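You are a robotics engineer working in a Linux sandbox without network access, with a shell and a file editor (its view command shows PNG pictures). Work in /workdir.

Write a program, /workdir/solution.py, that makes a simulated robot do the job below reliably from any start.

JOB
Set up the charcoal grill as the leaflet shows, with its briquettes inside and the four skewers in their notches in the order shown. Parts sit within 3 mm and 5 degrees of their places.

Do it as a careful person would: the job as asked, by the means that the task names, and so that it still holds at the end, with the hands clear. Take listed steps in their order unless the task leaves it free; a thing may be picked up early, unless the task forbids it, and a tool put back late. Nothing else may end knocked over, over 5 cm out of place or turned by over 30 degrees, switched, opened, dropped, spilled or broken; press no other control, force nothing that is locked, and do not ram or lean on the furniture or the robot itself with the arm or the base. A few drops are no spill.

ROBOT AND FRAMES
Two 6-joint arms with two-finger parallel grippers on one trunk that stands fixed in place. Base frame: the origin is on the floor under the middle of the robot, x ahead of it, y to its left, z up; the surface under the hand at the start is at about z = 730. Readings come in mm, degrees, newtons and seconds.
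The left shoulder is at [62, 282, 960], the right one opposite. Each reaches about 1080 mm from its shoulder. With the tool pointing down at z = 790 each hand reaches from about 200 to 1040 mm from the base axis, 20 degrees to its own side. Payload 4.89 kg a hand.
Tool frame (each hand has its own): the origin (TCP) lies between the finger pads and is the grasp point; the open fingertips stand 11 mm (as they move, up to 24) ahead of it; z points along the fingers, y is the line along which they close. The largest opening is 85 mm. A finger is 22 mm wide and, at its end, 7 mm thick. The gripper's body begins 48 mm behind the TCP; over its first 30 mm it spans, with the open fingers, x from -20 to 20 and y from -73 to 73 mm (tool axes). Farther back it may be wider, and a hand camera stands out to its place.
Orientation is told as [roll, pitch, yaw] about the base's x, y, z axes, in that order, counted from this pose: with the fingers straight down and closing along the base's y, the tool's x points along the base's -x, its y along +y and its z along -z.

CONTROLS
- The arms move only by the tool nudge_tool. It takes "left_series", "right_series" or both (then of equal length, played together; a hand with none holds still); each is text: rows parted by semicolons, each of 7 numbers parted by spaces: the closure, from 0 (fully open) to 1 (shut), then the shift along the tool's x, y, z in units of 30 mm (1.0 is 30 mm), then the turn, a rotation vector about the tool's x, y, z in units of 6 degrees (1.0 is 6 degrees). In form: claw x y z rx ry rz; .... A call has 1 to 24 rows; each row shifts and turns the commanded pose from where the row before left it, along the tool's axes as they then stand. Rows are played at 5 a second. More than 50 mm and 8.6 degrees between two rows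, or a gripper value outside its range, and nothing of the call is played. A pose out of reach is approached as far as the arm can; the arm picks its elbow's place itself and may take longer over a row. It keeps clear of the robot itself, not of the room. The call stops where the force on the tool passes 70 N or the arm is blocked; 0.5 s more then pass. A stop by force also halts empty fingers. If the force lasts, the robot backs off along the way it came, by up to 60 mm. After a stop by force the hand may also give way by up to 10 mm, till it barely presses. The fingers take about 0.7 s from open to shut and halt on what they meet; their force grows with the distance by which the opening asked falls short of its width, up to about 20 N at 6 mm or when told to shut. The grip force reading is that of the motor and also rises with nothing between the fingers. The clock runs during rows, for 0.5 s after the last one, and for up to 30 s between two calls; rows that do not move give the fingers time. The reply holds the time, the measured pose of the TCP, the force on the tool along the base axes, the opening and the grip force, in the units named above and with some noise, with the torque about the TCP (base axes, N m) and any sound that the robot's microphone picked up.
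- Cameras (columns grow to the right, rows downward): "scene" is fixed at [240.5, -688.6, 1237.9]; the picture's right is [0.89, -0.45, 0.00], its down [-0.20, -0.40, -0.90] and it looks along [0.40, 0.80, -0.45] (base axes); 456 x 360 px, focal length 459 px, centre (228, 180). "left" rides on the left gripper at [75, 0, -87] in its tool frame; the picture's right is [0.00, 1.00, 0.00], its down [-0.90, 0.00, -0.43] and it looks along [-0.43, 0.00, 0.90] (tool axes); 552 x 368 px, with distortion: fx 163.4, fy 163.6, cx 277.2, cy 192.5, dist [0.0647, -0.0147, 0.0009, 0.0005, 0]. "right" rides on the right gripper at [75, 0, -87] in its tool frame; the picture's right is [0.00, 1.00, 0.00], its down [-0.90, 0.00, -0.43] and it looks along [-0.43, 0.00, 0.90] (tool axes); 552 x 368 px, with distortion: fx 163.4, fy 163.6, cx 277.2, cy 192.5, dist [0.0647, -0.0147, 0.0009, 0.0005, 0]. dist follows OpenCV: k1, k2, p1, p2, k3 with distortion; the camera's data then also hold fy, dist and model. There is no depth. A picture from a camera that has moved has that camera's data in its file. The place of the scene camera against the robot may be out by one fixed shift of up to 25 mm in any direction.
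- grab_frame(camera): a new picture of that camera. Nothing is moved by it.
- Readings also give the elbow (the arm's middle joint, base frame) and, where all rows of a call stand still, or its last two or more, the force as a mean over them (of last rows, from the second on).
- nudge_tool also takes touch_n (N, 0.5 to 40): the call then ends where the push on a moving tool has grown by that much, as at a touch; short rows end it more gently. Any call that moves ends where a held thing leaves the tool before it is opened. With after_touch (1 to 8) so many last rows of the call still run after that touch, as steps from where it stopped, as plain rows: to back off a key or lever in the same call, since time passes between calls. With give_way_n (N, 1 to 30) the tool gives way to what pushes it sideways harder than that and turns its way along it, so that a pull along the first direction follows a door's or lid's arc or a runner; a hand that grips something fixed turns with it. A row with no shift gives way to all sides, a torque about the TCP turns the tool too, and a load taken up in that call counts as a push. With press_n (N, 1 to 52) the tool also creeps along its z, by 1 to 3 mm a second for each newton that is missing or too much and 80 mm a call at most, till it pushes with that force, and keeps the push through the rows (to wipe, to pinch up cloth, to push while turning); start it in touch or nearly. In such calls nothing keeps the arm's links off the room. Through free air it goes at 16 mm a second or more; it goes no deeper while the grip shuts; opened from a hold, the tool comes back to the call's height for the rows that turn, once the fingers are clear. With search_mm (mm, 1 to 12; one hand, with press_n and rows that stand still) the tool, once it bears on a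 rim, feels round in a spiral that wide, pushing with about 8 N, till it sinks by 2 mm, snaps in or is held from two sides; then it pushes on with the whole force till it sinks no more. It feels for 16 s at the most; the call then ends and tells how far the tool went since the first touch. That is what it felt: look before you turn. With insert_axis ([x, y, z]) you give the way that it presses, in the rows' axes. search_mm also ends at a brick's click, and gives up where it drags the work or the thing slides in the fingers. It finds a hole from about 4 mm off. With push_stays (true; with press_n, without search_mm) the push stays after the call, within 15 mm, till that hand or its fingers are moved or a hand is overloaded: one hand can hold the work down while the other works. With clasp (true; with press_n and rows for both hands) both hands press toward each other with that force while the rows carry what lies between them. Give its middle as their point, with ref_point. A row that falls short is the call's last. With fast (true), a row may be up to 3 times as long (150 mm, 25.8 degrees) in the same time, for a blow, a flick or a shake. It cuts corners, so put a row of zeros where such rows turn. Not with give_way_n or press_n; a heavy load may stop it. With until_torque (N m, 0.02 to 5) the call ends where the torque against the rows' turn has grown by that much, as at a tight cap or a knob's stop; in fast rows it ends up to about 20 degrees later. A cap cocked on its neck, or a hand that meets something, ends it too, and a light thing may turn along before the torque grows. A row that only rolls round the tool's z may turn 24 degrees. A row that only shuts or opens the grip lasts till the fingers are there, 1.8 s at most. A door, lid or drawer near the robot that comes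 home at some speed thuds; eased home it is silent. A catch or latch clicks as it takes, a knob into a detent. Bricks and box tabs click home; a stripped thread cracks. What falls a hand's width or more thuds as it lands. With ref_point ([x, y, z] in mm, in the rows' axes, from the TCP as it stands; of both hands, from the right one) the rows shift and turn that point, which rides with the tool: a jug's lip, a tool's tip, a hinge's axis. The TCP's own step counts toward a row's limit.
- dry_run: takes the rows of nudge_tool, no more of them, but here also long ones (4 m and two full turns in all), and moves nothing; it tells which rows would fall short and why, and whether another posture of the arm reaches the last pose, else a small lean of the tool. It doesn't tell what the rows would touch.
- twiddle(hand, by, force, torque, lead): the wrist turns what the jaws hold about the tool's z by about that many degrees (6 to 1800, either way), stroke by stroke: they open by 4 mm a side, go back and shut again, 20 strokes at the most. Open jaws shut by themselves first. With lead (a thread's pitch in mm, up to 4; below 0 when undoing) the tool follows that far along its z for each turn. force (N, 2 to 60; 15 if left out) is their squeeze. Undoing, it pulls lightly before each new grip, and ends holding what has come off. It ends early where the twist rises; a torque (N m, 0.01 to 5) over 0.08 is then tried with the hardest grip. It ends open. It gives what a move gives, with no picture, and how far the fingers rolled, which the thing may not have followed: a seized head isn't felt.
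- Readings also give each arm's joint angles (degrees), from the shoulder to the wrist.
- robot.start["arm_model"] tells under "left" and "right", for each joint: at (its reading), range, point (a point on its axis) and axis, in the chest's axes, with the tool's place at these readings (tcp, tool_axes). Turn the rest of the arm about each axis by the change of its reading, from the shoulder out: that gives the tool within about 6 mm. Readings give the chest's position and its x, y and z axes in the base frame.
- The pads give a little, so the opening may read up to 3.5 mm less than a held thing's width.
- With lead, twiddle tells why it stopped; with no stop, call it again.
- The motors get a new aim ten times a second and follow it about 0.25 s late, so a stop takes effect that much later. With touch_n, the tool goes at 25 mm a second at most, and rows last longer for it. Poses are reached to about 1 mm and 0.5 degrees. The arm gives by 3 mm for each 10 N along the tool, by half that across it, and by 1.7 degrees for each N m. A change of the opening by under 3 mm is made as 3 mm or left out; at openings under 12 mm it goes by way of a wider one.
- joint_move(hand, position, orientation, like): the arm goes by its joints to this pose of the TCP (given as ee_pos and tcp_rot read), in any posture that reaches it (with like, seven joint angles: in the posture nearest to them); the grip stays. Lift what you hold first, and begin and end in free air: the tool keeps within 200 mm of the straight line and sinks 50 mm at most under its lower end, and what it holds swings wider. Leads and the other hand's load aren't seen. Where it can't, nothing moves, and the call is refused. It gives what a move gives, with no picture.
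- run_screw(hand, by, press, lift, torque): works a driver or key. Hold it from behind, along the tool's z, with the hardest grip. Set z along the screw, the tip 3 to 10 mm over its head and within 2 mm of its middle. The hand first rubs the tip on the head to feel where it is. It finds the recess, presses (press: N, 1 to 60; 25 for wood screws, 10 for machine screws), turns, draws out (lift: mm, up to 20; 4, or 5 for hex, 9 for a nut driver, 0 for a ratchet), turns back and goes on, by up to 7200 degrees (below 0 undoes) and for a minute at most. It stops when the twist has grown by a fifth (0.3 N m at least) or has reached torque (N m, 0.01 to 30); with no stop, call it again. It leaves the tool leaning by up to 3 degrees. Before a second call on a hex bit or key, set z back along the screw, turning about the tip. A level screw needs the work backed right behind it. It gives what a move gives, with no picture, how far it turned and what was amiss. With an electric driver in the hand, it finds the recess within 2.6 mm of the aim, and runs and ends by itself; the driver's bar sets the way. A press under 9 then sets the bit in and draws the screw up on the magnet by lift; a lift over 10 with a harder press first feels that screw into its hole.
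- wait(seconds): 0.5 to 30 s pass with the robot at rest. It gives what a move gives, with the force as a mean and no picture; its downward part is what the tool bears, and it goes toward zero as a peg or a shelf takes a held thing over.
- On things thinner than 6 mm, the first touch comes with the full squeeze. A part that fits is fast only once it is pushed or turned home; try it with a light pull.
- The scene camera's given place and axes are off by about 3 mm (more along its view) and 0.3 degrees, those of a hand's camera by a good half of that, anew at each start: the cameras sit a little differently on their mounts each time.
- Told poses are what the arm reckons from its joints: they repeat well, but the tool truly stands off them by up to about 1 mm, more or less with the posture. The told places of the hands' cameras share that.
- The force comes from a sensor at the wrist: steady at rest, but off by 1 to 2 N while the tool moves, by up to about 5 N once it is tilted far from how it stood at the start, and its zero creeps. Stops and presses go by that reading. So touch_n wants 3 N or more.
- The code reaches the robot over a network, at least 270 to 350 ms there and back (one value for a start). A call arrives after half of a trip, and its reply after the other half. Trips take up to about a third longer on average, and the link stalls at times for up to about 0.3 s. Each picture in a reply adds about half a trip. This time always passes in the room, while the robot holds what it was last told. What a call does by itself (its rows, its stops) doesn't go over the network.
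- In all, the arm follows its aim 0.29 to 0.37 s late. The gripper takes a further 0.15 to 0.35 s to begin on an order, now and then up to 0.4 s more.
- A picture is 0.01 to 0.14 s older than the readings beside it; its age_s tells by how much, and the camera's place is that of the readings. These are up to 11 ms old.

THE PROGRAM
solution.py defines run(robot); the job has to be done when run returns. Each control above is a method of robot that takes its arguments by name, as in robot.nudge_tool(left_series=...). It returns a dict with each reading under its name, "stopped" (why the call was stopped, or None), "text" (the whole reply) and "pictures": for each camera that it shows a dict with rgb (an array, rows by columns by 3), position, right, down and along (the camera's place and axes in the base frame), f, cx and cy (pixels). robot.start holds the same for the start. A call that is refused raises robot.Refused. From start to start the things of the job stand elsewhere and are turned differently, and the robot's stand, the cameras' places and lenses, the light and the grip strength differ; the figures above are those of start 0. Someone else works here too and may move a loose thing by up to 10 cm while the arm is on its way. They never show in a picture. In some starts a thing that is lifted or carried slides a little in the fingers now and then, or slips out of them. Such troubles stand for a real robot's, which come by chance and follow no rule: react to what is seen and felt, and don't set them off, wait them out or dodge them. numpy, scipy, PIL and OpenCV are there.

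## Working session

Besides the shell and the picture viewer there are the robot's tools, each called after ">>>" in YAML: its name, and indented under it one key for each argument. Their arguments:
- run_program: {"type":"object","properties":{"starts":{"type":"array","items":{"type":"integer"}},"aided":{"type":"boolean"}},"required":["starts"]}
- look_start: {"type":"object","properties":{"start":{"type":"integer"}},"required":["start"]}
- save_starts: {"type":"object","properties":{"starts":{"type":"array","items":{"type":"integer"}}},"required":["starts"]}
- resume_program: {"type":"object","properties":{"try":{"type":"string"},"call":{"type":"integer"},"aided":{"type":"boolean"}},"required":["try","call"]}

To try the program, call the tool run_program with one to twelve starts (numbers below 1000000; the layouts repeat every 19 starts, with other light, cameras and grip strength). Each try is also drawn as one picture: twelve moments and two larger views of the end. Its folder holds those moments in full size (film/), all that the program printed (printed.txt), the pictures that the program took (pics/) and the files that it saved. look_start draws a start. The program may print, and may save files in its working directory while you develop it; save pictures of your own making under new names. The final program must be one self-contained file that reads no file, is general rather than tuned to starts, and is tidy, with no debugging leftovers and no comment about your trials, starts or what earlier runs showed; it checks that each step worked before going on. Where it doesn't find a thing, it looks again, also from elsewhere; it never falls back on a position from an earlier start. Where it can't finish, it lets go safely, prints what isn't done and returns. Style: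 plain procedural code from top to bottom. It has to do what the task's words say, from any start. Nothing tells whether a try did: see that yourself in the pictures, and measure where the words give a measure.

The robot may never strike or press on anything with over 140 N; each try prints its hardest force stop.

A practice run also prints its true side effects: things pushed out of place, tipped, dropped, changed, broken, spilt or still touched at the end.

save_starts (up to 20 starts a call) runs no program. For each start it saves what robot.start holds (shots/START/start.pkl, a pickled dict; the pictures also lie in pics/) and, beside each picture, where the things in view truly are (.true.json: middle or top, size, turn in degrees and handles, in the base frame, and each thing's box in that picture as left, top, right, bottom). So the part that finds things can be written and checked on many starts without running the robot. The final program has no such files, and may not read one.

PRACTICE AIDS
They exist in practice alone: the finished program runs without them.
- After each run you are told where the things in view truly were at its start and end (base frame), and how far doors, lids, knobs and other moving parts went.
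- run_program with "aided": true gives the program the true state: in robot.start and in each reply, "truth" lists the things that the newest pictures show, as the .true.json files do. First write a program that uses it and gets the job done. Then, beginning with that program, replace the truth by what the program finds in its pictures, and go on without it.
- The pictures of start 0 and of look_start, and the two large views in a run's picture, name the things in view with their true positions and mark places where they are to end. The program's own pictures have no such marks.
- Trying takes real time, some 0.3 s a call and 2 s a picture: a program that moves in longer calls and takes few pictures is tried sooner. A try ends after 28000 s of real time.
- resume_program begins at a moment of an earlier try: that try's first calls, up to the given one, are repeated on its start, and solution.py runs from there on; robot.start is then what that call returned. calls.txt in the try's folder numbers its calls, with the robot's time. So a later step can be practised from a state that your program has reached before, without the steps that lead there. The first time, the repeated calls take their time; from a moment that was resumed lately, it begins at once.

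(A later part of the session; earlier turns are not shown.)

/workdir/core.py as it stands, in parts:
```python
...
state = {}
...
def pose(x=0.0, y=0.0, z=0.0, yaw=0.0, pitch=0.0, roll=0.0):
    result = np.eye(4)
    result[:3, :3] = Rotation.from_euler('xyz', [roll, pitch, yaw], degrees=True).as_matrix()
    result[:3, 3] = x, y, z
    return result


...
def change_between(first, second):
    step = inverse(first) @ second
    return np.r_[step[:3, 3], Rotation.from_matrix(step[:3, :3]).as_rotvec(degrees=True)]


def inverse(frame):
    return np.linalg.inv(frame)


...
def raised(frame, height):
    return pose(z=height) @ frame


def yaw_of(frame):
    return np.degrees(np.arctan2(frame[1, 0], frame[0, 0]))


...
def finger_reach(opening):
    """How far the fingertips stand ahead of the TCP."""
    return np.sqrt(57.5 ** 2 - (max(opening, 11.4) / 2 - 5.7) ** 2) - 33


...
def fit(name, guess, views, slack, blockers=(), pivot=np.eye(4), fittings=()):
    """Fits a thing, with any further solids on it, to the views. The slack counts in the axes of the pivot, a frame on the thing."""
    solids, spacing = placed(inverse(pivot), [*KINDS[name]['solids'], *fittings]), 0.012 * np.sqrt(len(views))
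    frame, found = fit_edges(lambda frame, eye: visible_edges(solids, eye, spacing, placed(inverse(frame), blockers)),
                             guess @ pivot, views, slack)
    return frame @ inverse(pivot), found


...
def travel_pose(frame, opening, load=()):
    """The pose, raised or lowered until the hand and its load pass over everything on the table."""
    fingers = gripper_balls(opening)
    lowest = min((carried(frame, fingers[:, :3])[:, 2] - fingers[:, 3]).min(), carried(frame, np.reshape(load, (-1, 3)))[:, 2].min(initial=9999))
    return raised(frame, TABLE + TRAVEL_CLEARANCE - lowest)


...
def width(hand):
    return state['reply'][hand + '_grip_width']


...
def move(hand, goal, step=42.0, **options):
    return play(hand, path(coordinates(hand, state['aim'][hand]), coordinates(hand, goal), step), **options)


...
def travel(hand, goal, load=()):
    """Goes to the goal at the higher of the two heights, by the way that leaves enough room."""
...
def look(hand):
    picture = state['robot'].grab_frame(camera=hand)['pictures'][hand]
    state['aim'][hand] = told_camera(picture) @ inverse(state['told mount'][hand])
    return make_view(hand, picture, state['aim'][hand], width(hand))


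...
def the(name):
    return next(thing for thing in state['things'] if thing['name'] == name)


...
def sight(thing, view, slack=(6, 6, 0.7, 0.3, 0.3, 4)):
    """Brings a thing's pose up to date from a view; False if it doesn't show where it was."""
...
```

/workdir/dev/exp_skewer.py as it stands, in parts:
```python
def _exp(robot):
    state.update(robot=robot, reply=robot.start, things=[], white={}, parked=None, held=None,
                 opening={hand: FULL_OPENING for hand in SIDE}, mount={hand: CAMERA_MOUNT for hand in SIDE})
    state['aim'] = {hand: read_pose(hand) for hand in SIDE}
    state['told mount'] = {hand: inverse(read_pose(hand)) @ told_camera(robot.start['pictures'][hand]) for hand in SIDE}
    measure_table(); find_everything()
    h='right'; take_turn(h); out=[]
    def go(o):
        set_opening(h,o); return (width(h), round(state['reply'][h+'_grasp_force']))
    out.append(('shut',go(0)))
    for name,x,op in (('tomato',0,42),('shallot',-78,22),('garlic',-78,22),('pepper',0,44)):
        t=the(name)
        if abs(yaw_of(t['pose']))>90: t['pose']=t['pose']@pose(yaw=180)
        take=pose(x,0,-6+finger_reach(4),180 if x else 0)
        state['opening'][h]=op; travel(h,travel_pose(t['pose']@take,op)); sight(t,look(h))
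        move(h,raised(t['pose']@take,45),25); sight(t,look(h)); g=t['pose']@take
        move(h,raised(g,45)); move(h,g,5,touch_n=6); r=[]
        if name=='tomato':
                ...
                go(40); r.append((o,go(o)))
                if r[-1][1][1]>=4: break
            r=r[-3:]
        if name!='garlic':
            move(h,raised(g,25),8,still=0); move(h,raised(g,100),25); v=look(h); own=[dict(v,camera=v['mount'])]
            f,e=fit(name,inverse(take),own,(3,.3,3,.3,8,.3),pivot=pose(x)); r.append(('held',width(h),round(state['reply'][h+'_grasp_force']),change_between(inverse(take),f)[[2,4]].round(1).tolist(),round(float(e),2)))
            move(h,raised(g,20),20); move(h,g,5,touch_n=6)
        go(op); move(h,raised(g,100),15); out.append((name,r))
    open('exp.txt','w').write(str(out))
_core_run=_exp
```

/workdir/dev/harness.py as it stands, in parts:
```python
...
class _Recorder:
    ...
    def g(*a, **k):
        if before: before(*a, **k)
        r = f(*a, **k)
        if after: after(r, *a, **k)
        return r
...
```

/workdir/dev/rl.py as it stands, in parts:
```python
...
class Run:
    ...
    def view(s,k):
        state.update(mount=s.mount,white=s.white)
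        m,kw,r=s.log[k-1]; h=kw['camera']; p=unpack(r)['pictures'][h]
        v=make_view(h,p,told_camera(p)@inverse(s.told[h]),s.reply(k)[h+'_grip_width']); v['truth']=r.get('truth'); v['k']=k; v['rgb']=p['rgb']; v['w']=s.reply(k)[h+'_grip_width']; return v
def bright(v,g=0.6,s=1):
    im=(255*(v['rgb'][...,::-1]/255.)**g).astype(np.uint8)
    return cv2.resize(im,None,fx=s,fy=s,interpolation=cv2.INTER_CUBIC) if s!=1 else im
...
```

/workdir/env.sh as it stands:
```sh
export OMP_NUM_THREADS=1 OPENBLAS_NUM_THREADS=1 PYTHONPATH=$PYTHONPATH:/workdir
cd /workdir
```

>>> run_program:
  starts: [202,204,206,208,209,210]
  aided: true

```text
start 202: the program ran to its end; ended at 303 s after 122 calls; force stops 0; side effects: none; picture: runs/015_start202/film.png
truly, at the start (base frame, mm): grill base middle [528.0, 200.0, 781.0], turned -93.0 degrees; ash pan middle [411.0, 433.0, 739.0], turned -78.0 degrees; fire grate middle [654.0, 440.0, 740.0], turned 1.0 degrees; charcoal briquette middle [419.0, 281.0, 742.0], turned 7.0 degrees; charcoal briquette middle [737.0, 544.0, 742.0], turned -78.0 degrees; charcoal briquette middle [496.0, 571.0, 742.0], turned 160.0 degrees; charcoal briquette middle [766.0, 592.0, 742.0], turned 89.0 degrees; charcoal briquette middle [594.0, 555.0, 742.0], turned -65.0 degrees; long clay wall middle [675.0, 210.0, 773.0], turned -90.0 degrees; short clay wall middle [635.0, 270.0, 773.0], turned -90.0 degrees; long clay wall middle [715.0, 210.0, 773.0], turned -90.0 degrees; short clay wall middle [635.0, 150.0, 773.0], turned -90.0 degrees; notched rail middle [803.0, 61.0, 739.0], turned 88.0 degrees; notched rail middle [723.0, -36.0, 739.0], turned -85.0 degrees; tomato skewer middle [589.0, -130.0, 758.0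], turned -93.0 degrees; shallot skewer middle [596.0, -6.0, 758.0], turned -93.0 degrees
truly, at the end (base frame, mm): grill base middle [528.0, 200.0, 781.0], turned -93.0 degrees; ash pan middle [411.0, 433.0, 739.0], turned -78.0 degrees; fire grate middle [654.0, 440.0, 740.0], turned 1.0 degrees; charcoal briquette middle [419.0, 281.0, 742.0], turned 7.0 degrees; charcoal briquette middle [737.0, 544.0, 742.0], turned -78.0 degrees; charcoal briquette middle [496.0, 571.0, 742.0], turned 160.0 degrees; charcoal briquette middle [766.0, 592.0, 742.0], turned 89.0 degrees; charcoal briquette middle [594.0, 555.0, 742.0], turned -65.0 degrees; long clay wall middle [675.0, 210.0, 773.0], turned -90.0 degrees; short clay wall middle [635.0, 270.0, 773.0], turned -90.0 degrees; long clay wall middle [715.0, 210.0, 773.0], turned -90.0 degrees; short clay wall middle [635.0, 150.0, 773.0], turned -90.0 degrees; notched rail middle [803.0, 61.0, 739.0], turned 88.0 degrees; notched rail middle [723.0, -36.0, 739.0], turned -85.0 degrees; tomato skewer middle [590.0, -133.0, 758.0], turned -95.0 degrees; shallot skewer middle [595.0, -9.0, 758.0], turned -93.0 degrees

start 204: the program ran to its end; ended at 310 s after 124 calls; force stops 0; side effects: none; picture: runs/015_start204/film.png
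truly, at the start (base frame, mm): grill base middle [501.0, 163.0, 781.0], turned -93.0 degrees; ash pan middle [401.0, 444.0, 739.0], turned -100.0 degrees; fire grate middle [565.0, 399.0, 740.0], turned -89.0 degrees; charcoal briquette middle [758.0, 188.0, 742.0], turned 143.0 degrees; charcoal briquette middle [665.0, 457.0, 742.0], turned 15.0 degrees; charcoal briquette middle [553.0, 539.0, 742.0], turned 164.0 degrees; charcoal briquette middle [710.0, 355.0, 742.0], turned 152.0 degrees; charcoal briquette middle [737.0, 478.0, 742.0], turned -117.0 degrees; long clay wall middle [656.0, 171.0, 773.0], turned -91.0 degrees; short clay wall middle [617.0, 232.0, 773.0], turned -91.0 degrees; long clay wall middle [696.0, 171.0, 773.0], turned -91.0 degrees; short clay wall middle [616.0, 112.0, 773.0], turned -91.0 degrees; notched rail middle [632.0, -137.0, 739.0], turned -89.0 degrees; notched rail middle [729.0, -113.0, 739.0], turned -72.0 degrees; tomato skewer middle [475.0, -170.0, 758.0], turned -69.0 degrees; shallot skewer middle [430.0, -55.0, 758.0], turned -69.0 degrees
truly, at the end (base frame, mm): grill base middle [501.0, 163.0, 781.0], turned -93.0 degrees; ash pan middle [401.0, 444.0, 739.0], turned -100.0 degrees; fire grate middle [565.0, 399.0, 740.0], turned -89.0 degrees; charcoal briquette middle [665.0, 457.0, 742.0], turned 15.0 degrees; charcoal briquette middle [553.0, 539.0, 742.0], turned 164.0 degrees; charcoal briquette middle [710.0, 355.0, 742.0], turned 152.0 degrees; charcoal briquette middle [737.0, 478.0, 742.0], turned -117.0 degrees; long clay wall middle [656.0, 171.0, 773.0], turned -91.0 degrees; short clay wall middle [617.0, 232.0, 773.0], turned -91.0 degrees; long clay wall middle [696.0, 171.0, 773.0],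 turned -91.0 degrees; short clay wall middle [616.0, 112.0, 773.0], turned -91.0 degrees; notched rail middle [632.0, -137.0, 739.0], turned -89.0 degrees; notched rail middle [729.0, -113.0, 739.0], turned -72.0 degrees; tomato skewer middle [473.0, -166.0, 758.0], turned -68.0 degrees; shallot skewer middle [428.0, -50.0, 758.0], turned -69.0 degrees; garlic skewer middle [496.0, -224.0, 758.0], turned -68.0 degrees

start 206: the program ran to its end; ended at 305 s after 124 calls; force stops 0; side effects: none; picture: runs/015_start206/film.png
truly, at the start (base frame, mm): grill base middle [669.0, 100.0, 781.0], turned -89.0 degrees; ash pan middle [610.0, 321.0, 739.0], turned 103.0 degrees; fire grate middle [741.0, 364.0, 740.0], turned -88.0 degrees; charcoal briquette middle [827.0, 403.0, 742.0], turned -47.0 degrees; charcoal briquette middle [897.0, 318.0, 742.0], turned -173.0 degrees; charcoal briquette middle [624.0, 495.0, 742.0], turned 134.0 degrees; charcoal briquette middle [930.0, 504.0, 742.0], turned 91.0 degrees; charcoal briquette middle [829.0, 480.0, 742.0], turned -78.0 degrees; long clay wall middle [831.0, 95.0, 773.0], turned -94.0 degrees; short clay wall middle [795.0, 158.0, 773.0], turned -94.0 degrees; long clay wall middle [871.0, 92.0, 773.0], turned -94.0 degrees; short clay wall middle [787.0, 38.0, 773.0], turned -94.0 degrees; notched rail middle [777.0, -193.0, 739.0], turned -89.0 degrees; notched rail middle [958.0, -159.0, 739.0], turned -74.0 degrees; tomato skewer middle [641.0, -227.0, 758.0], turned -73.0 degrees; shallot skewer middle [604.0, -108.0, 758.0], turned -73.0 degrees
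truly, at the end (base frame, mm): grill base middle [669.0, 100.0, 781.0], turned -89.0 degrees; ash pan middle [610.0, 321.0, 739.0], turned 103.0 degrees; fire grate middle [741.0, 364.0, 740.0], turned -88.0 degrees; charcoal briquette middle [827.0, 403.0, 742.0], turned -47.0 degrees; charcoal briquette middle [897.0, 318.0, 742.0], turned -173.0 degrees; charcoal briquette middle [624.0, 495.0, 742.0], turned 134.0 degrees; charcoal briquette middle [930.0, 504.0, 742.0], turned 91.0 degrees; charcoal briquette middle [829.0, 480.0, 742.0], turned -78.0 degrees; long clay wall middle [831.0, 95.0, 773.0], turned -94.0 degrees; short clay wall middle [795.0, 158.0, 773.0], turned -94.0 degrees; long clay wall middle [871.0, 92.0, 773.0], turned -94.0 degrees; short clay wall middle [787.0, 38.0, 773.0], turned -94.0 degrees; notched rail middle [777.0, -193.0, 739.0], turned -89.0 degrees; notched rail middle [958.0, -159.0, 739.0], turned -74.0 degrees; tomato skewer middle [639.0, -222.0, 758.0], turned -73.0 degrees; shallot skewer middle [603.0, -104.0, 758.0], turned -73.0 degrees

start 208: the program ran to its end; ended at 264 s after 107 calls; force stops 0; side effects: none; picture: runs/015_start208/film.png
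truly, at the start (base frame, mm): grill base middle [655.0, 216.0, 781.0], turned -77.0 degrees; ash pan middle [605.0, 445.0, 739.0], turned -90.0 degrees; fire grate middle [773.0, 473.0, 740.0], turned -115.0 degrees; charcoal briquette middle [515.0, 401.0, 742.0], turned 95.0 degrees; charcoal briquette middle [893.0, 452.0, 742.0], turned 47.0 degrees; charcoal briquette middle [536.0, 584.0, 742.0], turned -27.0 degrees; charcoal briquette middle [608.0, 607.0, 742.0], turned -67.0 degrees; charcoal briquette middle [820.0, 642.0, 742.0], turned -146.0 degrees; long clay wall middle [859.0, 199.0, 773.0], turned -100.0 degrees; short clay wall middle [831.0, 266.0, 773.0], turned -100.0 degrees; long clay wall middle [899.0, 192.0, 773.0], turned -100.0 degrees; short clay wall middle [809.0, 147.0, 773.0], turned -100.0 degrees; notched rail middle [768.0, -55.0, 739.0], turned -85.0 degrees; notched rail middle [880.0, -86.0, 739.0], turned -103.0 degrees; tomato skewer middle [596.0, -116.0, 758.0], turned -96.0 degrees; shallot skewer middle [609.0, 7.0, 758.0], turned -96.0 degrees
truly, at the end (base frame, mm): grill base middle [655.0, 216.0, 781.0], turned -77.0 degrees; ash pan middle [605.0, 445.0, 739.0], turned -90.0 degrees; fire grate middle [773.0, 473.0, 740.0], turned -115.0 degrees; charcoal briquette middle [515.0, 401.0, 742.0], turned 95.0 degrees; charcoal briquette middle [893.0, 452.0, 742.0], turned 47.0 degrees; charcoal briquette middle [536.0, 584.0, 742.0], turned -27.0 degrees; charcoal briquette middle [608.0, 607.0, 742.0], turned -67.0 degrees; charcoal briquette middle [820.0, 642.0, 742.0], turned -146.0 degrees; long clay wall middle [859.0, 199.0, 773.0], turned -100.0 degrees; short clay wall middle [831.0, 266.0, 773.0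], turned -100.0 degrees; long clay wall middle [899.0, 192.0, 773.0], turned -100.0 degrees; short clay wall middle [809.0, 147.0, 773.0], turned -100.0 degrees; notched rail middle [768.0, -55.0, 739.0], turned -85.0 degrees; notched rail middle [880.0, -86.0, 739.0], turned -103.0 degrees; tomato skewer middle [597.0, -117.0, 758.0], turned -96.0 degrees; shallot skewer middle [609.0, 6.0, 758.0], turned -96.0 degrees

start 209: the program ran to its end; ended at 308 s after 124 calls; force stops 0; side effects: none; picture: runs/015_start209/film.png
truly, at the start (base frame, mm): grill base middle [573.0, 102.0, 781.0], turned -92.0 degrees; ash pan middle [435.0, 304.0, 739.0], turned 95.0 degrees; fire grate middle [583.0, 450.0, 740.0], turned 67.0 degrees; charcoal briquette middle [647.0, -148.0, 742.0], turned 74.0 degrees; charcoal briquette middle [755.0, 392.0, 742.0], turned 50.0 degrees; charcoal briquette middle [861.0, 439.0, 742.0], turned 138.0 degrees; charcoal briquette middle [791.0, 266.0, 742.0], turned 122.0 degrees; charcoal briquette middle [548.0, 268.0, 742.0], turned -115.0 degrees; long clay wall middle [725.0, 110.0, 773.0], turned -90.0 degrees; short clay wall middle [685.0, 170.0, 773.0], turned -90.0 degrees; long clay wall middle [765.0, 110.0, 773.0], turned -90.0 degrees; short clay wall middle [685.0, 50.0, 773.0], turned -90.0 degrees; notched rail middle [823.0, -93.0, 739.0], turned -97.0 degrees; notched rail middle [748.0, -230.0, 739.0], turned -94.0 degrees; tomato skewer middle [510.0, -230.0, 758.0], turned -77.0 degrees; shallot skewer middle [483.0, -109.0, 758.0], turned -77.0 degrees
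truly, at the end (base frame, mm): grill base middle [573.0, 102.0, 781.0], turned -92.0 degrees; ash pan middle [435.0, 304.0, 739.0], turned 95.0 degrees; fire grate middle [583.0, 450.0, 740.0], turned 67.0 degrees; charcoal briquette middle [647.0, -148.0, 742.0], turned 74.0 degrees; charcoal briquette middle [755.0, 392.0, 742.0], turned 50.0 degrees; charcoal briquette middle [861.0, 439.0, 742.0], turned 138.0 degrees; charcoal briquette middle [791.0, 266.0, 742.0], turned 122.0 degrees; charcoal briquette middle [548.0, 268.0, 742.0], turned -115.0 degrees; long clay wall middle [725.0, 110.0, 773.0], turned -90.0 degrees; short clay wall middle [685.0, 170.0, 773.0], turned -90.0 degrees; long clay wall middle [765.0, 110.0, 773.0], turned -90.0 degrees; short clay wall middle [685.0, 50.0, 773.0], turned -90.0 degrees; notched rail middle [823.0, -93.0, 739.0], turned -97.0 degrees; notched rail middle [748.0, -230.0, 739.0], turned -94.0 degrees; tomato skewer middle [511.0, -230.0, 758.0], turned -77.0 degrees; shallot skewer middle [482.0, -109.0, 758.0], turned -77.0 degrees

start 210: the program ran to its end; ended at 300 s after 124 calls; force stops 0; side effects: gr shallots broken; gr garlics broken; picture: runs/015_start210/film.png
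truly, at the start (base frame, mm): grill base middle [524.0, 126.0, 781.0], turned -94.0 degrees; ash pan middle [388.0, 311.0, 739.0], turned -88.0 degrees; fire grate middle [524.0, 391.0, 740.0], turned -116.0 degrees; charcoal briquette middle [679.0, 447.0, 742.0], turned -2.0 degrees; charcoal briquette middle [842.0, 513.0, 742.0], turned 119.0 degrees; charcoal briquette middle [689.0, 334.0, 742.0], turned 142.0 degrees; charcoal briquette middle [721.0, 261.0, 742.0], turned 90.0 degrees; charcoal briquette middle [783.0, 151.0, 742.0], turned 114.0 degrees; long clay wall middle [675.0, 110.0, 773.0], turned -90.0 degrees; short clay wall middle [635.0, 170.0, 773.0], turned -90.0 degrees; long clay wall middle [715.0, 110.0, 773.0], turned -90.0 degrees; short clay wall middle [635.0, 50.0, 773.0], turned -90.0 degrees; notched rail middle [634.0, -149.0, 739.0], turned -91.0 degrees; notched rail middle [689.0, -178.0, 739.0], turned -82.0 degrees; tomato skewer middle [495.0, -229.0, 758.0], turned -75.0 degrees; shallot skewer middle [463.0, -109.0, 758.0], turned -75.0 degrees
truly, at the end (base frame, mm): grill base middle [524.0, 126.0, 781.0], turned -94.0 degrees; ash pan middle [388.0, 311.0, 739.0], turned -88.0 degrees; fire grate middle [524.0, 391.0, 740.0], turned -116.0 degrees; charcoal briquette middle [679.0, 447.0, 742.0], turned -2.0 degrees; charcoal briquette middle [842.0, 513.0, 742.0], turned 119.0 degrees; charcoal briquette middle [689.0, 334.0, 742.0], turned 142.0 degrees; charcoal briquette middle [721.0, 261.0, 742.0], turned 90.0 degrees; charcoal briquette middle [783.0, 151.0, 742.0], turned 114.0 degrees; long clay wall middle [675.0, 110.0, 773.0], turned -90.0 degrees; short clay wall middle [635.0, 170.0, 773.0],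 turned -90.0 degrees; long clay wall middle [715.0, 110.0, 773.0], turned -90.0 degrees; short clay wall middle [635.0, 50.0, 773.0], turned -90.0 degrees; notched rail middle [634.0, -149.0, 739.0], turned -91.0 degrees; notched rail middle [689.0, -178.0, 739.0], turned -82.0 degrees; tomato skewer middle [496.0, -232.0, 758.0], turned -76.0 degrees; shallot skewer middle [465.0, -112.0, 758.0], turned -75.0 degrees
```

```bash
cd /workdir && for s in 202 204 206 208 209 210; do echo "== $s"; sed "s/), ('\(tomato\|shallot\|garlic\|pepper\)/\n  \1/g; s/[()']//g" runs/015_start$s/exp.txt; echo; done; tail -3 runs/015_start208/log.txt | cut -c1-200; ls start0 start0/*
```

```text
== 202
[shut, 0.0, 33
  tomato, [26.0, 12, held, 26.0, 12, [0.6, 0.6], 0.4]
  shallot, [3.5, 12, 3.5, 13, 3.5, 13, 3.5, 13, held, 3.5, 13, [-1.7, 2.3], 0.68]
  garlic, [3.1, 3.3, 37, 3.0, 3.3, 12, 2.9, 3.3, 12, 2.8, 3.3, 13, 2.7, 3.3, 13, 2.6, 3.3, 13]
  pepper, [18, 18.0, 0, 16, 16.5, 0, 14, 14.3, 0, held, 14.3, 0, [1.6, -5.9], 0.42]]
== 204
[shut, 0.0, 28
  tomato, [26.1, 17, held, 26.1, 17, [-2.0, -0.6], 0.77]
  shallot, [3.3, 30, 3.3, 30, 3.3, 30, 3.3, 29, held, 3.3, 30, [-1.4, 1.4], 0.58]
  garlic, [3.1, 3.3, 30, 3.0, 3.9, 0, 2.9, 3.3, 30, 2.8, 3.3, 30, 2.7, 3.3, 30, 2.6, 3.3, 30]
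  pepper, [18, 18.0, 0, 16, 15.9, 0, 14, 14.1, 0, held, 14.1, 0, [-1.0, -6.3], 0.33]]
== 206
[shut, 0.0, 32
  tomato, [26.0, 18, held, 26.0, 18, [-1.7, -0.9], 0.8]
  shallot, [3.6, 0, 3.1, 0, 2.1, 0, 2.3, 0, held, 2.3, 0, [-1.9, 1.1], 0.36]
  garlic, [3.1, 3.1, 34, 3.0, 3.1, 35, 2.9, 3.1, 35, 2.8, 3.1, 35, 2.7, 3.1, 34, 2.6, 3.1, 35]
  pepper, [18, 18.1, 0, 16, 16.0, 0, 14, 14.5, 0, held, 14.5, 0, [-0.3, 4.0], 0.4]]
== 208
[shut, 0.0, 14
  tomato, [26.0, 10, held, 26.0, 9, [-1.4, -0.7], 0.79]
  shallot, [3.1, 21, 3.6, 7, 3.6, 6, 3.6, 6, held, 3.6, 7, [-0.6, 1.9], 0.73]
  garlic, [3.1, 3.9, 0, 3.0, 3.9, 0, 2.9, 3.6, 0, 2.8, 3.1, 21, 2.7, 3.6, 6, 2.6, 3.6, 7]
  pepper, [32, 32.5, 1, 30, 29.1, 4, held, 30.4, 0, [-1.0, 1.0], 0.39]]
== 209
[shut, 0.0, 34
  tomato, [25.6, 20, held, 25.6, 20, [-1.1, -0.1], 0.82]
  shallot, [3.2, 36, 3.2, 37, 3.2, 37, 3.2, 37, held, 3.2, 37, [-1.4, 1.8], 0.54]
  garlic, [3.1, 3.2, 37, 3.0, 3.2, 37, 2.9, 3.2, 37, 2.8, 3.2, 37, 2.7, 3.2, 37, 2.6, 3.2, 37]
  pepper, [18, 18.0, 0, 16, 15.9, 0, 14, 14.0, 0, held, 14.0, 0, [-0.4, -2.8], 0.33]]
== 210
[shut, 0.0, 36
  tomato, [26.0, 16, held, 26.0, 16, [-1.8, -0.1], 0.77]
  shallot, [2.8, 40, 3.1, 13, 3.1, 13, 3.1, 13, held, 3.1, 14, [-1.4, 1.1], 0.48]
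  garlic, [3.1, 2.8, 39, 3.0, 2.8, 13, 2.9, 2.8, 13, 2.8, 2.8, 14, 2.7, 2.8, 39, 2.6, 2.8, 39]
  pepper, [18, 18.0, 0, 16, 16.1, 0, 14, 13.9, 0, held, 13.9, 0, [-1.0, -1.1], 0.34]]
[103 253s]  look right [603.3 -55. 876.7 -0.2 -0.1 -5.8] vs aim [-0.1 -0.1 -0. -0.2 -0. 0.1]
[103 253s]     fit pepper d [0.2 0.4 -1. -0. 1. -0.2] 0.39 
[107 264s] real time 344 cpu 33
start0:
pics

start0/pics:
000_left.json
000_left.png
000_right.json
000_right.png
000_scene.json
000_scene.png
```

```bash
cd /workdir && . ./env.sh && python - <<'EOF'
from dev.rl import *
rows=[]
for s in (210,208):
    R=Run('015_start%d'%s); ks=R.looks[-11:]
    sel=[ks[2],ks[-2],ks[-1]]
    rows.append(np.hstack([bright(R.view(k),0.7) for k in sel]))
    print(s,sel)
cv2.imwrite('/tmp/m.png',np.vstack(rows))
EOF
```

```text
210 [42, 95, 120]
208 [43, 94, 103]
```

View /tmp/m.png

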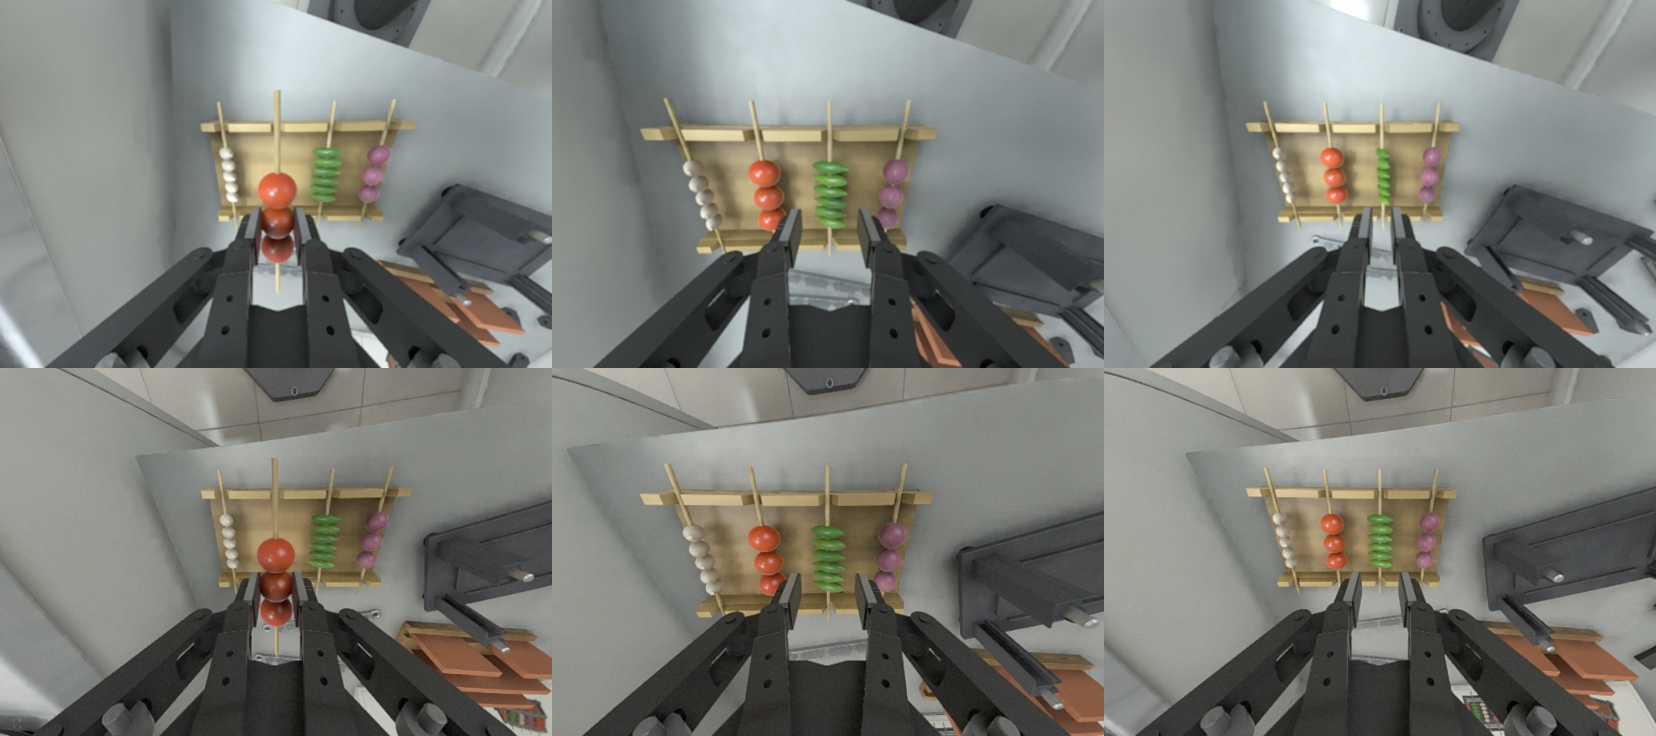

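```bash
cd /workdir && ls runs | head -20 | tr '\n' ' '; for d in runs/00[1-6]*; do echo $d $(ls $d/pics | wc -l); done; ls /tmp/*.png /workdir/*/*leaf* 2>/dev/null | tr '\n' ' ' | cut -c1-1500
```

```text
002_start1 003_start0 004_start11 005_start100 005_start101 005_start102 005_start103 005_start104 005_start95 005_start96 005_start97 005_start98 005_start99 006_start105 006_start106 006_start107 006_start108 006_start109 006_start110 006_start111 runs/002_start1 6
runs/003_start0 48
runs/004_start11 90
runs/005_start100 34
runs/005_start101 34
runs/005_start102 34
runs/005_start103 34
runs/005_start104 34
runs/005_start95 34
runs/005_start96 34
runs/005_start97 34
runs/005_start98 34
runs/005_start99 34
runs/006_start105 34
runs/006_start106 34
runs/006_start107 34
runs/006_start108 34
runs/006_start109 34
runs/006_start110 34
runs/006_start111 34
runs/006_start112 34
runs/006_start113 34
/tmp/m.png 
```

```bash
cd /workdir && . ./env.sh && ls runs/003_start0/pics | head -5; python - <<'EOF'
import glob,cv2,numpy as np
F=[f for d in ('002_start1','003_start0','004_start11') for f in sorted(glob.glob('runs/%s/pics/*.png'%d))]
S=[]
for f in F:
    im=cv2.imread(f); g=im.astype(int); w=((g.min(2)>150)&(g[...,2]-g[...,0]>2)&(g.max(2)-g.min(2)<30)); e=cv2.Canny(im,80,160)>0
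    S.append((cv2.dilate(w.astype(np.uint8),np.ones((5,5)))&e).sum())
o=np.argsort(S)[::-1][:4]; print([(F[i],S[i]) for i in o])
ims=[cv2.resize(cv2.imread(F[i]),(820,547),interpolation=cv2.INTER_CUBIC) for i in o]
cv2.imwrite('/tmp/m.png',np.vstack([np.hstack(ims[:2]),np.hstack(ims[2:])]))
EOF
```

```text
000_left.json
000_left.png
000_right.json
000_right.png
000_scene.json
[('runs/004_start11/pics/159_right.png', np.uint64(8867)), ('runs/004_start11/pics/147_left.png', np.uint64(7757)), ('runs/002_start1/pics/000_left.png', np.uint64(7648)), ('runs/004_start11/pics/161_right.png', np.uint64(7512))]
```

View /tmp/m.png

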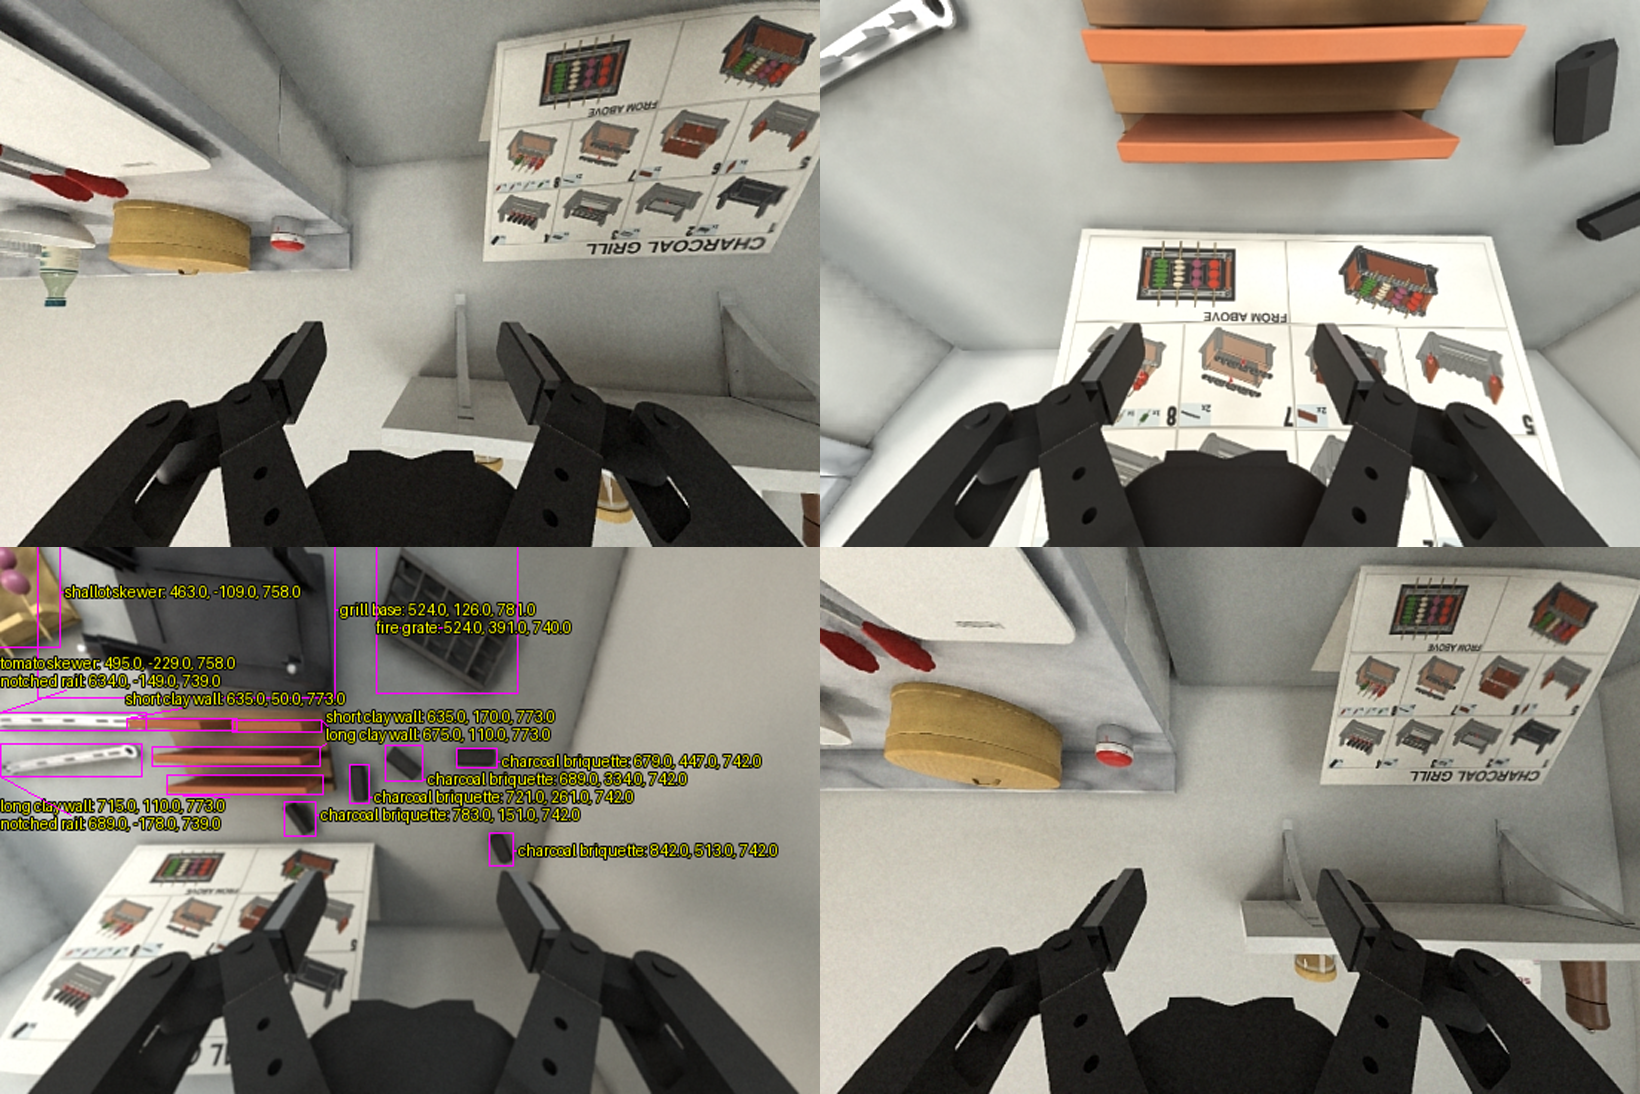

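```bash
cd /workdir && . ./env.sh && python - <<'EOF'
s=open('dev/exp_skewer.py').read()
a=s.index("    out.append(('shut'"); b=s.index("    open('exp.txt'")
s=s[:a]+'''    for name,y,turn,op,asks in (('shallot',0,0,38,(17.5,)),('garlic',0,0,28,(15,13,11)),('pepper',14,90,85,(76,74,72,70)),('pepper',0,0,44,(26,10))):
        t=the(name)
        if abs(yaw_of(t['pose']))>90: t['pose']=t['pose']@pose(yaw=180)
        take=pose(0,y,-9+finger_reach(asks[-1]+3),turn)
        state['opening'][h]=op; travel(h,travel_pose(t['pose']@take,op)); r=[sight(t,look(h))]
        move(h,raised(t['pose']@take,45),25); r.append(sight(t,look(h))); g=t['pose']@take
        move(h,raised(g,45)); r.append(bool(move(h,g,5,touch_n=6)))
        for o in asks:
            if turn or name=='garlic': go(op)
            r.append((o,go(o),state['reply'][h+'_force']))
            if r[-1][1][1]>=7: break
        move(h,raised(g,25),8,still=0); move(h,raised(g,100),25); move(h,raised(g,100)@pose(60,0,0,40)); move(h,raised(g,100)); v=look(h); own=[dict(v,camera=v['mount'])]
        f,e=fit(name,inverse(take),own,(2,2,2,.3,3,3)); r.append(('held',width(h),round(state['reply'][h+'_grasp_force']),change_between(inverse(take),f).round(1).tolist(),round(float(e),2)))
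        move(h,raised(g,20),20); move(h,g,5,touch_n=6)
        go(op); move(h,raised(g,100),15); out.append((name,r))
    look(h)
'''+s[b:]
open('dev/exp_skewer2.py','w').write(s)
EOF
cat core.py dev/harness.py dev/exp_skewer2.py > solution.py
```

```text
(no output)
```

>>> run_program:
  starts: [206,208,210]
  aided: true

```text
start 206: the program ran to its end; ended at 258 s after 107 calls; force stops 0; side effects: none; picture: runs/016_start206/film.png
truly, at the start (base frame, mm): grill base middle [669.0, 100.0, 781.0], turned -89.0 degrees; ash pan middle [610.0, 321.0, 739.0], turned 103.0 degrees; fire grate middle [741.0, 364.0, 740.0], turned -88.0 degrees; charcoal briquette middle [827.0, 403.0, 742.0], turned -47.0 degrees; charcoal briquette middle [897.0, 318.0, 742.0], turned -173.0 degrees; charcoal briquette middle [624.0, 495.0, 742.0], turned 134.0 degrees; charcoal briquette middle [930.0, 504.0, 742.0], turned 91.0 degrees; charcoal briquette middle [829.0, 480.0, 742.0], turned -78.0 degrees; long clay wall middle [831.0, 95.0, 773.0], turned -94.0 degrees; short clay wall middle [795.0, 158.0, 773.0], turned -94.0 degrees; long clay wall middle [871.0, 92.0, 773.0], turned -94.0 degrees; short clay wall middle [787.0, 38.0, 773.0], turned -94.0 degrees; notched rail middle [777.0, -193.0, 739.0], turned -89.0 degrees; notched rail middle [958.0, -159.0, 739.0], turned -74.0 degrees; tomato skewer middle [641.0, -227.0, 758.0], turned -73.0 degrees; shallot skewer middle [604.0, -108.0, 758.0], turned -73.0 degrees
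truly, at the end (base frame, mm): grill base middle [669.0, 100.0, 781.0], turned -89.0 degrees; ash pan middle [610.0, 321.0, 739.0], turned 103.0 degrees; fire grate middle [741.0, 364.0, 740.0], turned -88.0 degrees; charcoal briquette middle [827.0, 403.0, 742.0], turned -47.0 degrees; charcoal briquette middle [897.0, 318.0, 742.0], turned -173.0 degrees; charcoal briquette middle [624.0, 495.0, 742.0], turned 134.0 degrees; charcoal briquette middle [930.0, 504.0, 742.0], turned 91.0 degrees; charcoal briquette middle [829.0, 480.0, 742.0], turned -78.0 degrees; long clay wall middle [831.0, 95.0, 773.0], turned -94.0 degrees; short clay wall middle [795.0, 158.0, 773.0], turned -94.0 degrees; long clay wall middle [871.0, 92.0, 773.0], turned -94.0 degrees; short clay wall middle [787.0, 38.0, 773.0], turned -94.0 degrees; notched rail middle [777.0, -193.0, 739.0], turned -89.0 degrees; notched rail middle [958.0, -159.0, 739.0], turned -74.0 degrees; tomato skewer middle [641.0, -227.0, 758.0], turned -73.0 degrees; shallot skewer middle [604.0, -109.0, 758.0], turned -73.0 degrees

start 208: the program ran to its end; ended at 265 s after 110 calls; force stops 0; side effects: none; picture: runs/016_start208/film.png
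truly, at the start (base frame, mm): grill base middle [655.0, 216.0, 781.0], turned -77.0 degrees; ash pan middle [605.0, 445.0, 739.0], turned -90.0 degrees; fire grate middle [773.0, 473.0, 740.0], turned -115.0 degrees; charcoal briquette middle [515.0, 401.0, 742.0], turned 95.0 degrees; charcoal briquette middle [893.0, 452.0, 742.0], turned 47.0 degrees; charcoal briquette middle [536.0, 584.0, 742.0], turned -27.0 degrees; charcoal briquette middle [608.0, 607.0, 742.0], turned -67.0 degrees; charcoal briquette middle [820.0, 642.0, 742.0], turned -146.0 degrees; long clay wall middle [859.0, 199.0, 773.0], turned -100.0 degrees; short clay wall middle [831.0, 266.0, 773.0], turned -100.0 degrees; long clay wall middle [899.0, 192.0, 773.0], turned -100.0 degrees; short clay wall middle [809.0, 147.0, 773.0], turned -100.0 degrees; notched rail middle [768.0, -55.0, 739.0], turned -85.0 degrees; notched rail middle [880.0, -86.0, 739.0], turned -103.0 degrees; tomato skewer middle [596.0, -116.0, 758.0], turned -96.0 degrees; shallot skewer middle [609.0, 7.0, 758.0], turned -96.0 degrees
truly, at the end (base frame, mm): grill base middle [655.0, 216.0, 781.0], turned -77.0 degrees; ash pan middle [605.0, 445.0, 739.0], turned -90.0 degrees; fire grate middle [773.0, 473.0, 740.0], turned -115.0 degrees; charcoal briquette middle [515.0, 401.0, 742.0], turned 95.0 degrees; charcoal briquette middle [893.0, 452.0, 742.0], turned 47.0 degrees; charcoal briquette middle [536.0, 584.0, 742.0], turned -27.0 degrees; charcoal briquette middle [608.0, 607.0, 742.0], turned -67.0 degrees; charcoal briquette middle [820.0, 642.0, 742.0], turned -146.0 degrees; long clay wall middle [859.0, 199.0, 773.0], turned -100.0 degrees; short clay wall middle [831.0, 266.0, 773.0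], turned -100.0 degrees; long clay wall middle [899.0, 192.0, 773.0], turned -100.0 degrees; short clay wall middle [809.0, 147.0, 773.0], turned -100.0 degrees; notched rail middle [768.0, -55.0, 739.0], turned -85.0 degrees; notched rail middle [880.0, -86.0, 739.0], turned -103.0 degrees; tomato skewer middle [597.0, -116.0, 758.0], turned -96.0 degrees; shallot skewer middle [609.0, 8.0, 758.0], turned -96.0 degrees

start 210: the program ran to its end; ended at 255 s after 109 calls; force stops 0; side effects: none; picture: runs/016_start210/film.png
truly, at the start (base frame, mm): grill base middle [524.0, 126.0, 781.0], turned -94.0 degrees; ash pan middle [388.0, 311.0, 739.0], turned -88.0 degrees; fire grate middle [524.0, 391.0, 740.0], turned -116.0 degrees; charcoal briquette middle [679.0, 447.0, 742.0], turned -2.0 degrees; charcoal briquette middle [842.0, 513.0, 742.0], turned 119.0 degrees; charcoal briquette middle [689.0, 334.0, 742.0], turned 142.0 degrees; charcoal briquette middle [721.0, 261.0, 742.0], turned 90.0 degrees; charcoal briquette middle [783.0, 151.0, 742.0], turned 114.0 degrees; long clay wall middle [675.0, 110.0, 773.0], turned -90.0 degrees; short clay wall middle [635.0, 170.0, 773.0], turned -90.0 degrees; long clay wall middle [715.0, 110.0, 773.0], turned -90.0 degrees; short clay wall middle [635.0, 50.0, 773.0], turned -90.0 degrees; notched rail middle [634.0, -149.0, 739.0], turned -91.0 degrees; notched rail middle [689.0, -178.0, 739.0], turned -82.0 degrees; tomato skewer middle [495.0, -229.0, 758.0], turned -75.0 degrees; shallot skewer middle [463.0, -109.0, 758.0], turned -75.0 degrees
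truly, at the end (base frame, mm): grill base middle [524.0, 126.0, 781.0], turned -94.0 degrees; ash pan middle [388.0, 311.0, 739.0], turned -88.0 degrees; fire grate middle [524.0, 391.0, 740.0], turned -116.0 degrees; charcoal briquette middle [679.0, 447.0, 742.0], turned -2.0 degrees; charcoal briquette middle [842.0, 513.0, 742.0], turned 119.0 degrees; charcoal briquette middle [689.0, 334.0, 742.0], turned 142.0 degrees; charcoal briquette middle [721.0, 261.0, 742.0], turned 90.0 degrees; charcoal briquette middle [783.0, 151.0, 742.0], turned 114.0 degrees; long clay wall middle [675.0, 110.0, 773.0], turned -90.0 degrees; short clay wall middle [635.0, 170.0, 773.0], turned -90.0 degrees; long clay wall middle [715.0, 110.0, 773.0], turned -90.0 degrees; short clay wall middle [635.0, 50.0, 773.0], turned -90.0 degrees; notched rail middle [634.0, -149.0, 739.0], turned -91.0 degrees; notched rail middle [689.0, -178.0, 739.0], turned -82.0 degrees; tomato skewer middle [495.0, -229.0, 758.0], turned -75.0 degrees; shallot skewer middle [463.0, -110.0, 758.0], turned -75.0 degrees
```

```bash
cd /workdir && . ./env.sh; for s in 206 208 210; do echo "== $s"; sed "s/), ('\(tomato\|shallot\|garlic\|pepper\)/\n  \1/g; s/[()']//g; s/np.True_/T/g; s/np.False_/F/g" runs/016_start$s/exp.txt; echo; done;  python - <<'EOF'
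from dev.rl import *
rows=[]
for s in (206,208,210):
    R=Run('016_start%d'%s); ks=R.looks[-13:]
    rows.append(np.hstack([bright(R.view(k),0.7)[40:330,120:440] for k in (ks[2],ks[5],ks[8],ks[11],ks[12])]))
cv2.imwrite('/tmp/m.png',np.vstack(rows))
EOF
```

```text
== 206
[shallot, [T, T, False, 17.5, 21.6, 21, [0.2, 0.5, 1.4], held, 21.6, 21, [1.7, -0.1, -2.0, -0.0, -0.2, -0.0], 0.82]
  garlic, [T, T, False, 15, 15.1, 1, [0.1, 0.7, 1.5], 13, 13.7, 8, [0.3, 0.1, 1.1], held, 13.7, 2, [1.1, 0.1, -0.2, -0.0, -0.6, -0.3], 0.8]
  pepper, [T, T, True, 76, 76.4, 0, [-0.2, 0.2, 0.8], 74, 74.3, 0, [-0.3, 0.2, 0.8], 72, 72.9, 2, [-0.1, 0.1, 1.3], 70, 77.7, 3, [0.1, -0.5, 0.9], held, 70.3, 0, [0.4, 2.4, 0.4, 0.0, 0.3, 2.8], 0.27]
  pepper, [T, T, False, 26, 25.6, 0, [0.1, -0.4, 0.7], 10, 12.0, 7, [0.4, -0.3, 0.6], held, 12.0, 6, [-1.6, 0.1, 2.1, 0.0, 2.2, 0.4], 0.67]]
== 208
[shallot, [T, T, False, 17.5, 22.1, 10, [-0.1, 0.1, 0.0], held, 22.1, 10, [1.1, -0.1, -2.9, 0.0, -1.0, 0.3], 0.8]
  garlic, [T, T, False, 15, 16.9, 3, [0.2, 0.2, 0.5], 13, 15.6, 4, [0.0, 0.2, 0.9], 11, 15.1, 10, [-0.1, 0.0, 0.6], held, 15.1, 10, [0.0, 0.5, -0.3, 0.0, -0.2, 0.0], 0.73]
  pepper, [T, T, True, 76, 75.9, 0, [-0.4, 0.1, 0.0], 74, 74.1, 0, [-0.4, -0.1, 0.2], 72, 72.8, 1, [-0.2, -0.1, 0.4], 70, 72.0, 4, [-0.7, -0.1, 1.6], held, 72.0, 4, [0.1, -0.5, -2.7, 0.0, 0.7, 0.1], 0.67]
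  pepper, [T, T, False, 26, 32.5, 15, [-0.7, -0.3, 2.7], held, 32.5, 15, [-0.3, -0.2, 0.9, 0.0, -1.2, 0.5], 0.59]]
== 210
[shallot, [T, T, False, 17.5, 21.7, 18, [-0.4, 0.3, 0.0], held, 21.7, 17, [0.2, 0.0, -0.6, -0.0, -0.1, 0.1], 0.79]
  garlic, [T, T, False, 15, 14.9, 3, [0.1, 0.5, -0.1], 13, 14.3, 4, [0.2, 0.5, 0.1], 11, 14.3, 13, [-0.5, 0.6, 2.6], held, 13.9, 12, [-0.7, 0.2, 0.7, -0.0, -1.9, 0.2], 0.75]
  pepper, [T, T, False, 76, 76.0, 0, [-0.2, 0.2, -0.1], 74, 74.1, 0, [0.1, 0.4, -0.3], 72, 72.5, 1, [-0.3, 0.3, 0.1], 70, 73.2, 0, [-0.2, 0.1, -0.8], held, 71.6, 4, [-0.1, 0.9, -1.5, 0.0, 0.1, 0.3], 0.67]
  pepper, [T, T, False, 26, 26.4, 0, [-0.3, 0.7, 0.2], 10, 10.5, 36, [-0.3, 0.2, 0.0], held, 9.9, 0, [-0.6, 2.0, 0.5, -0.0, -2.6, 0.3], 0.45]]
```

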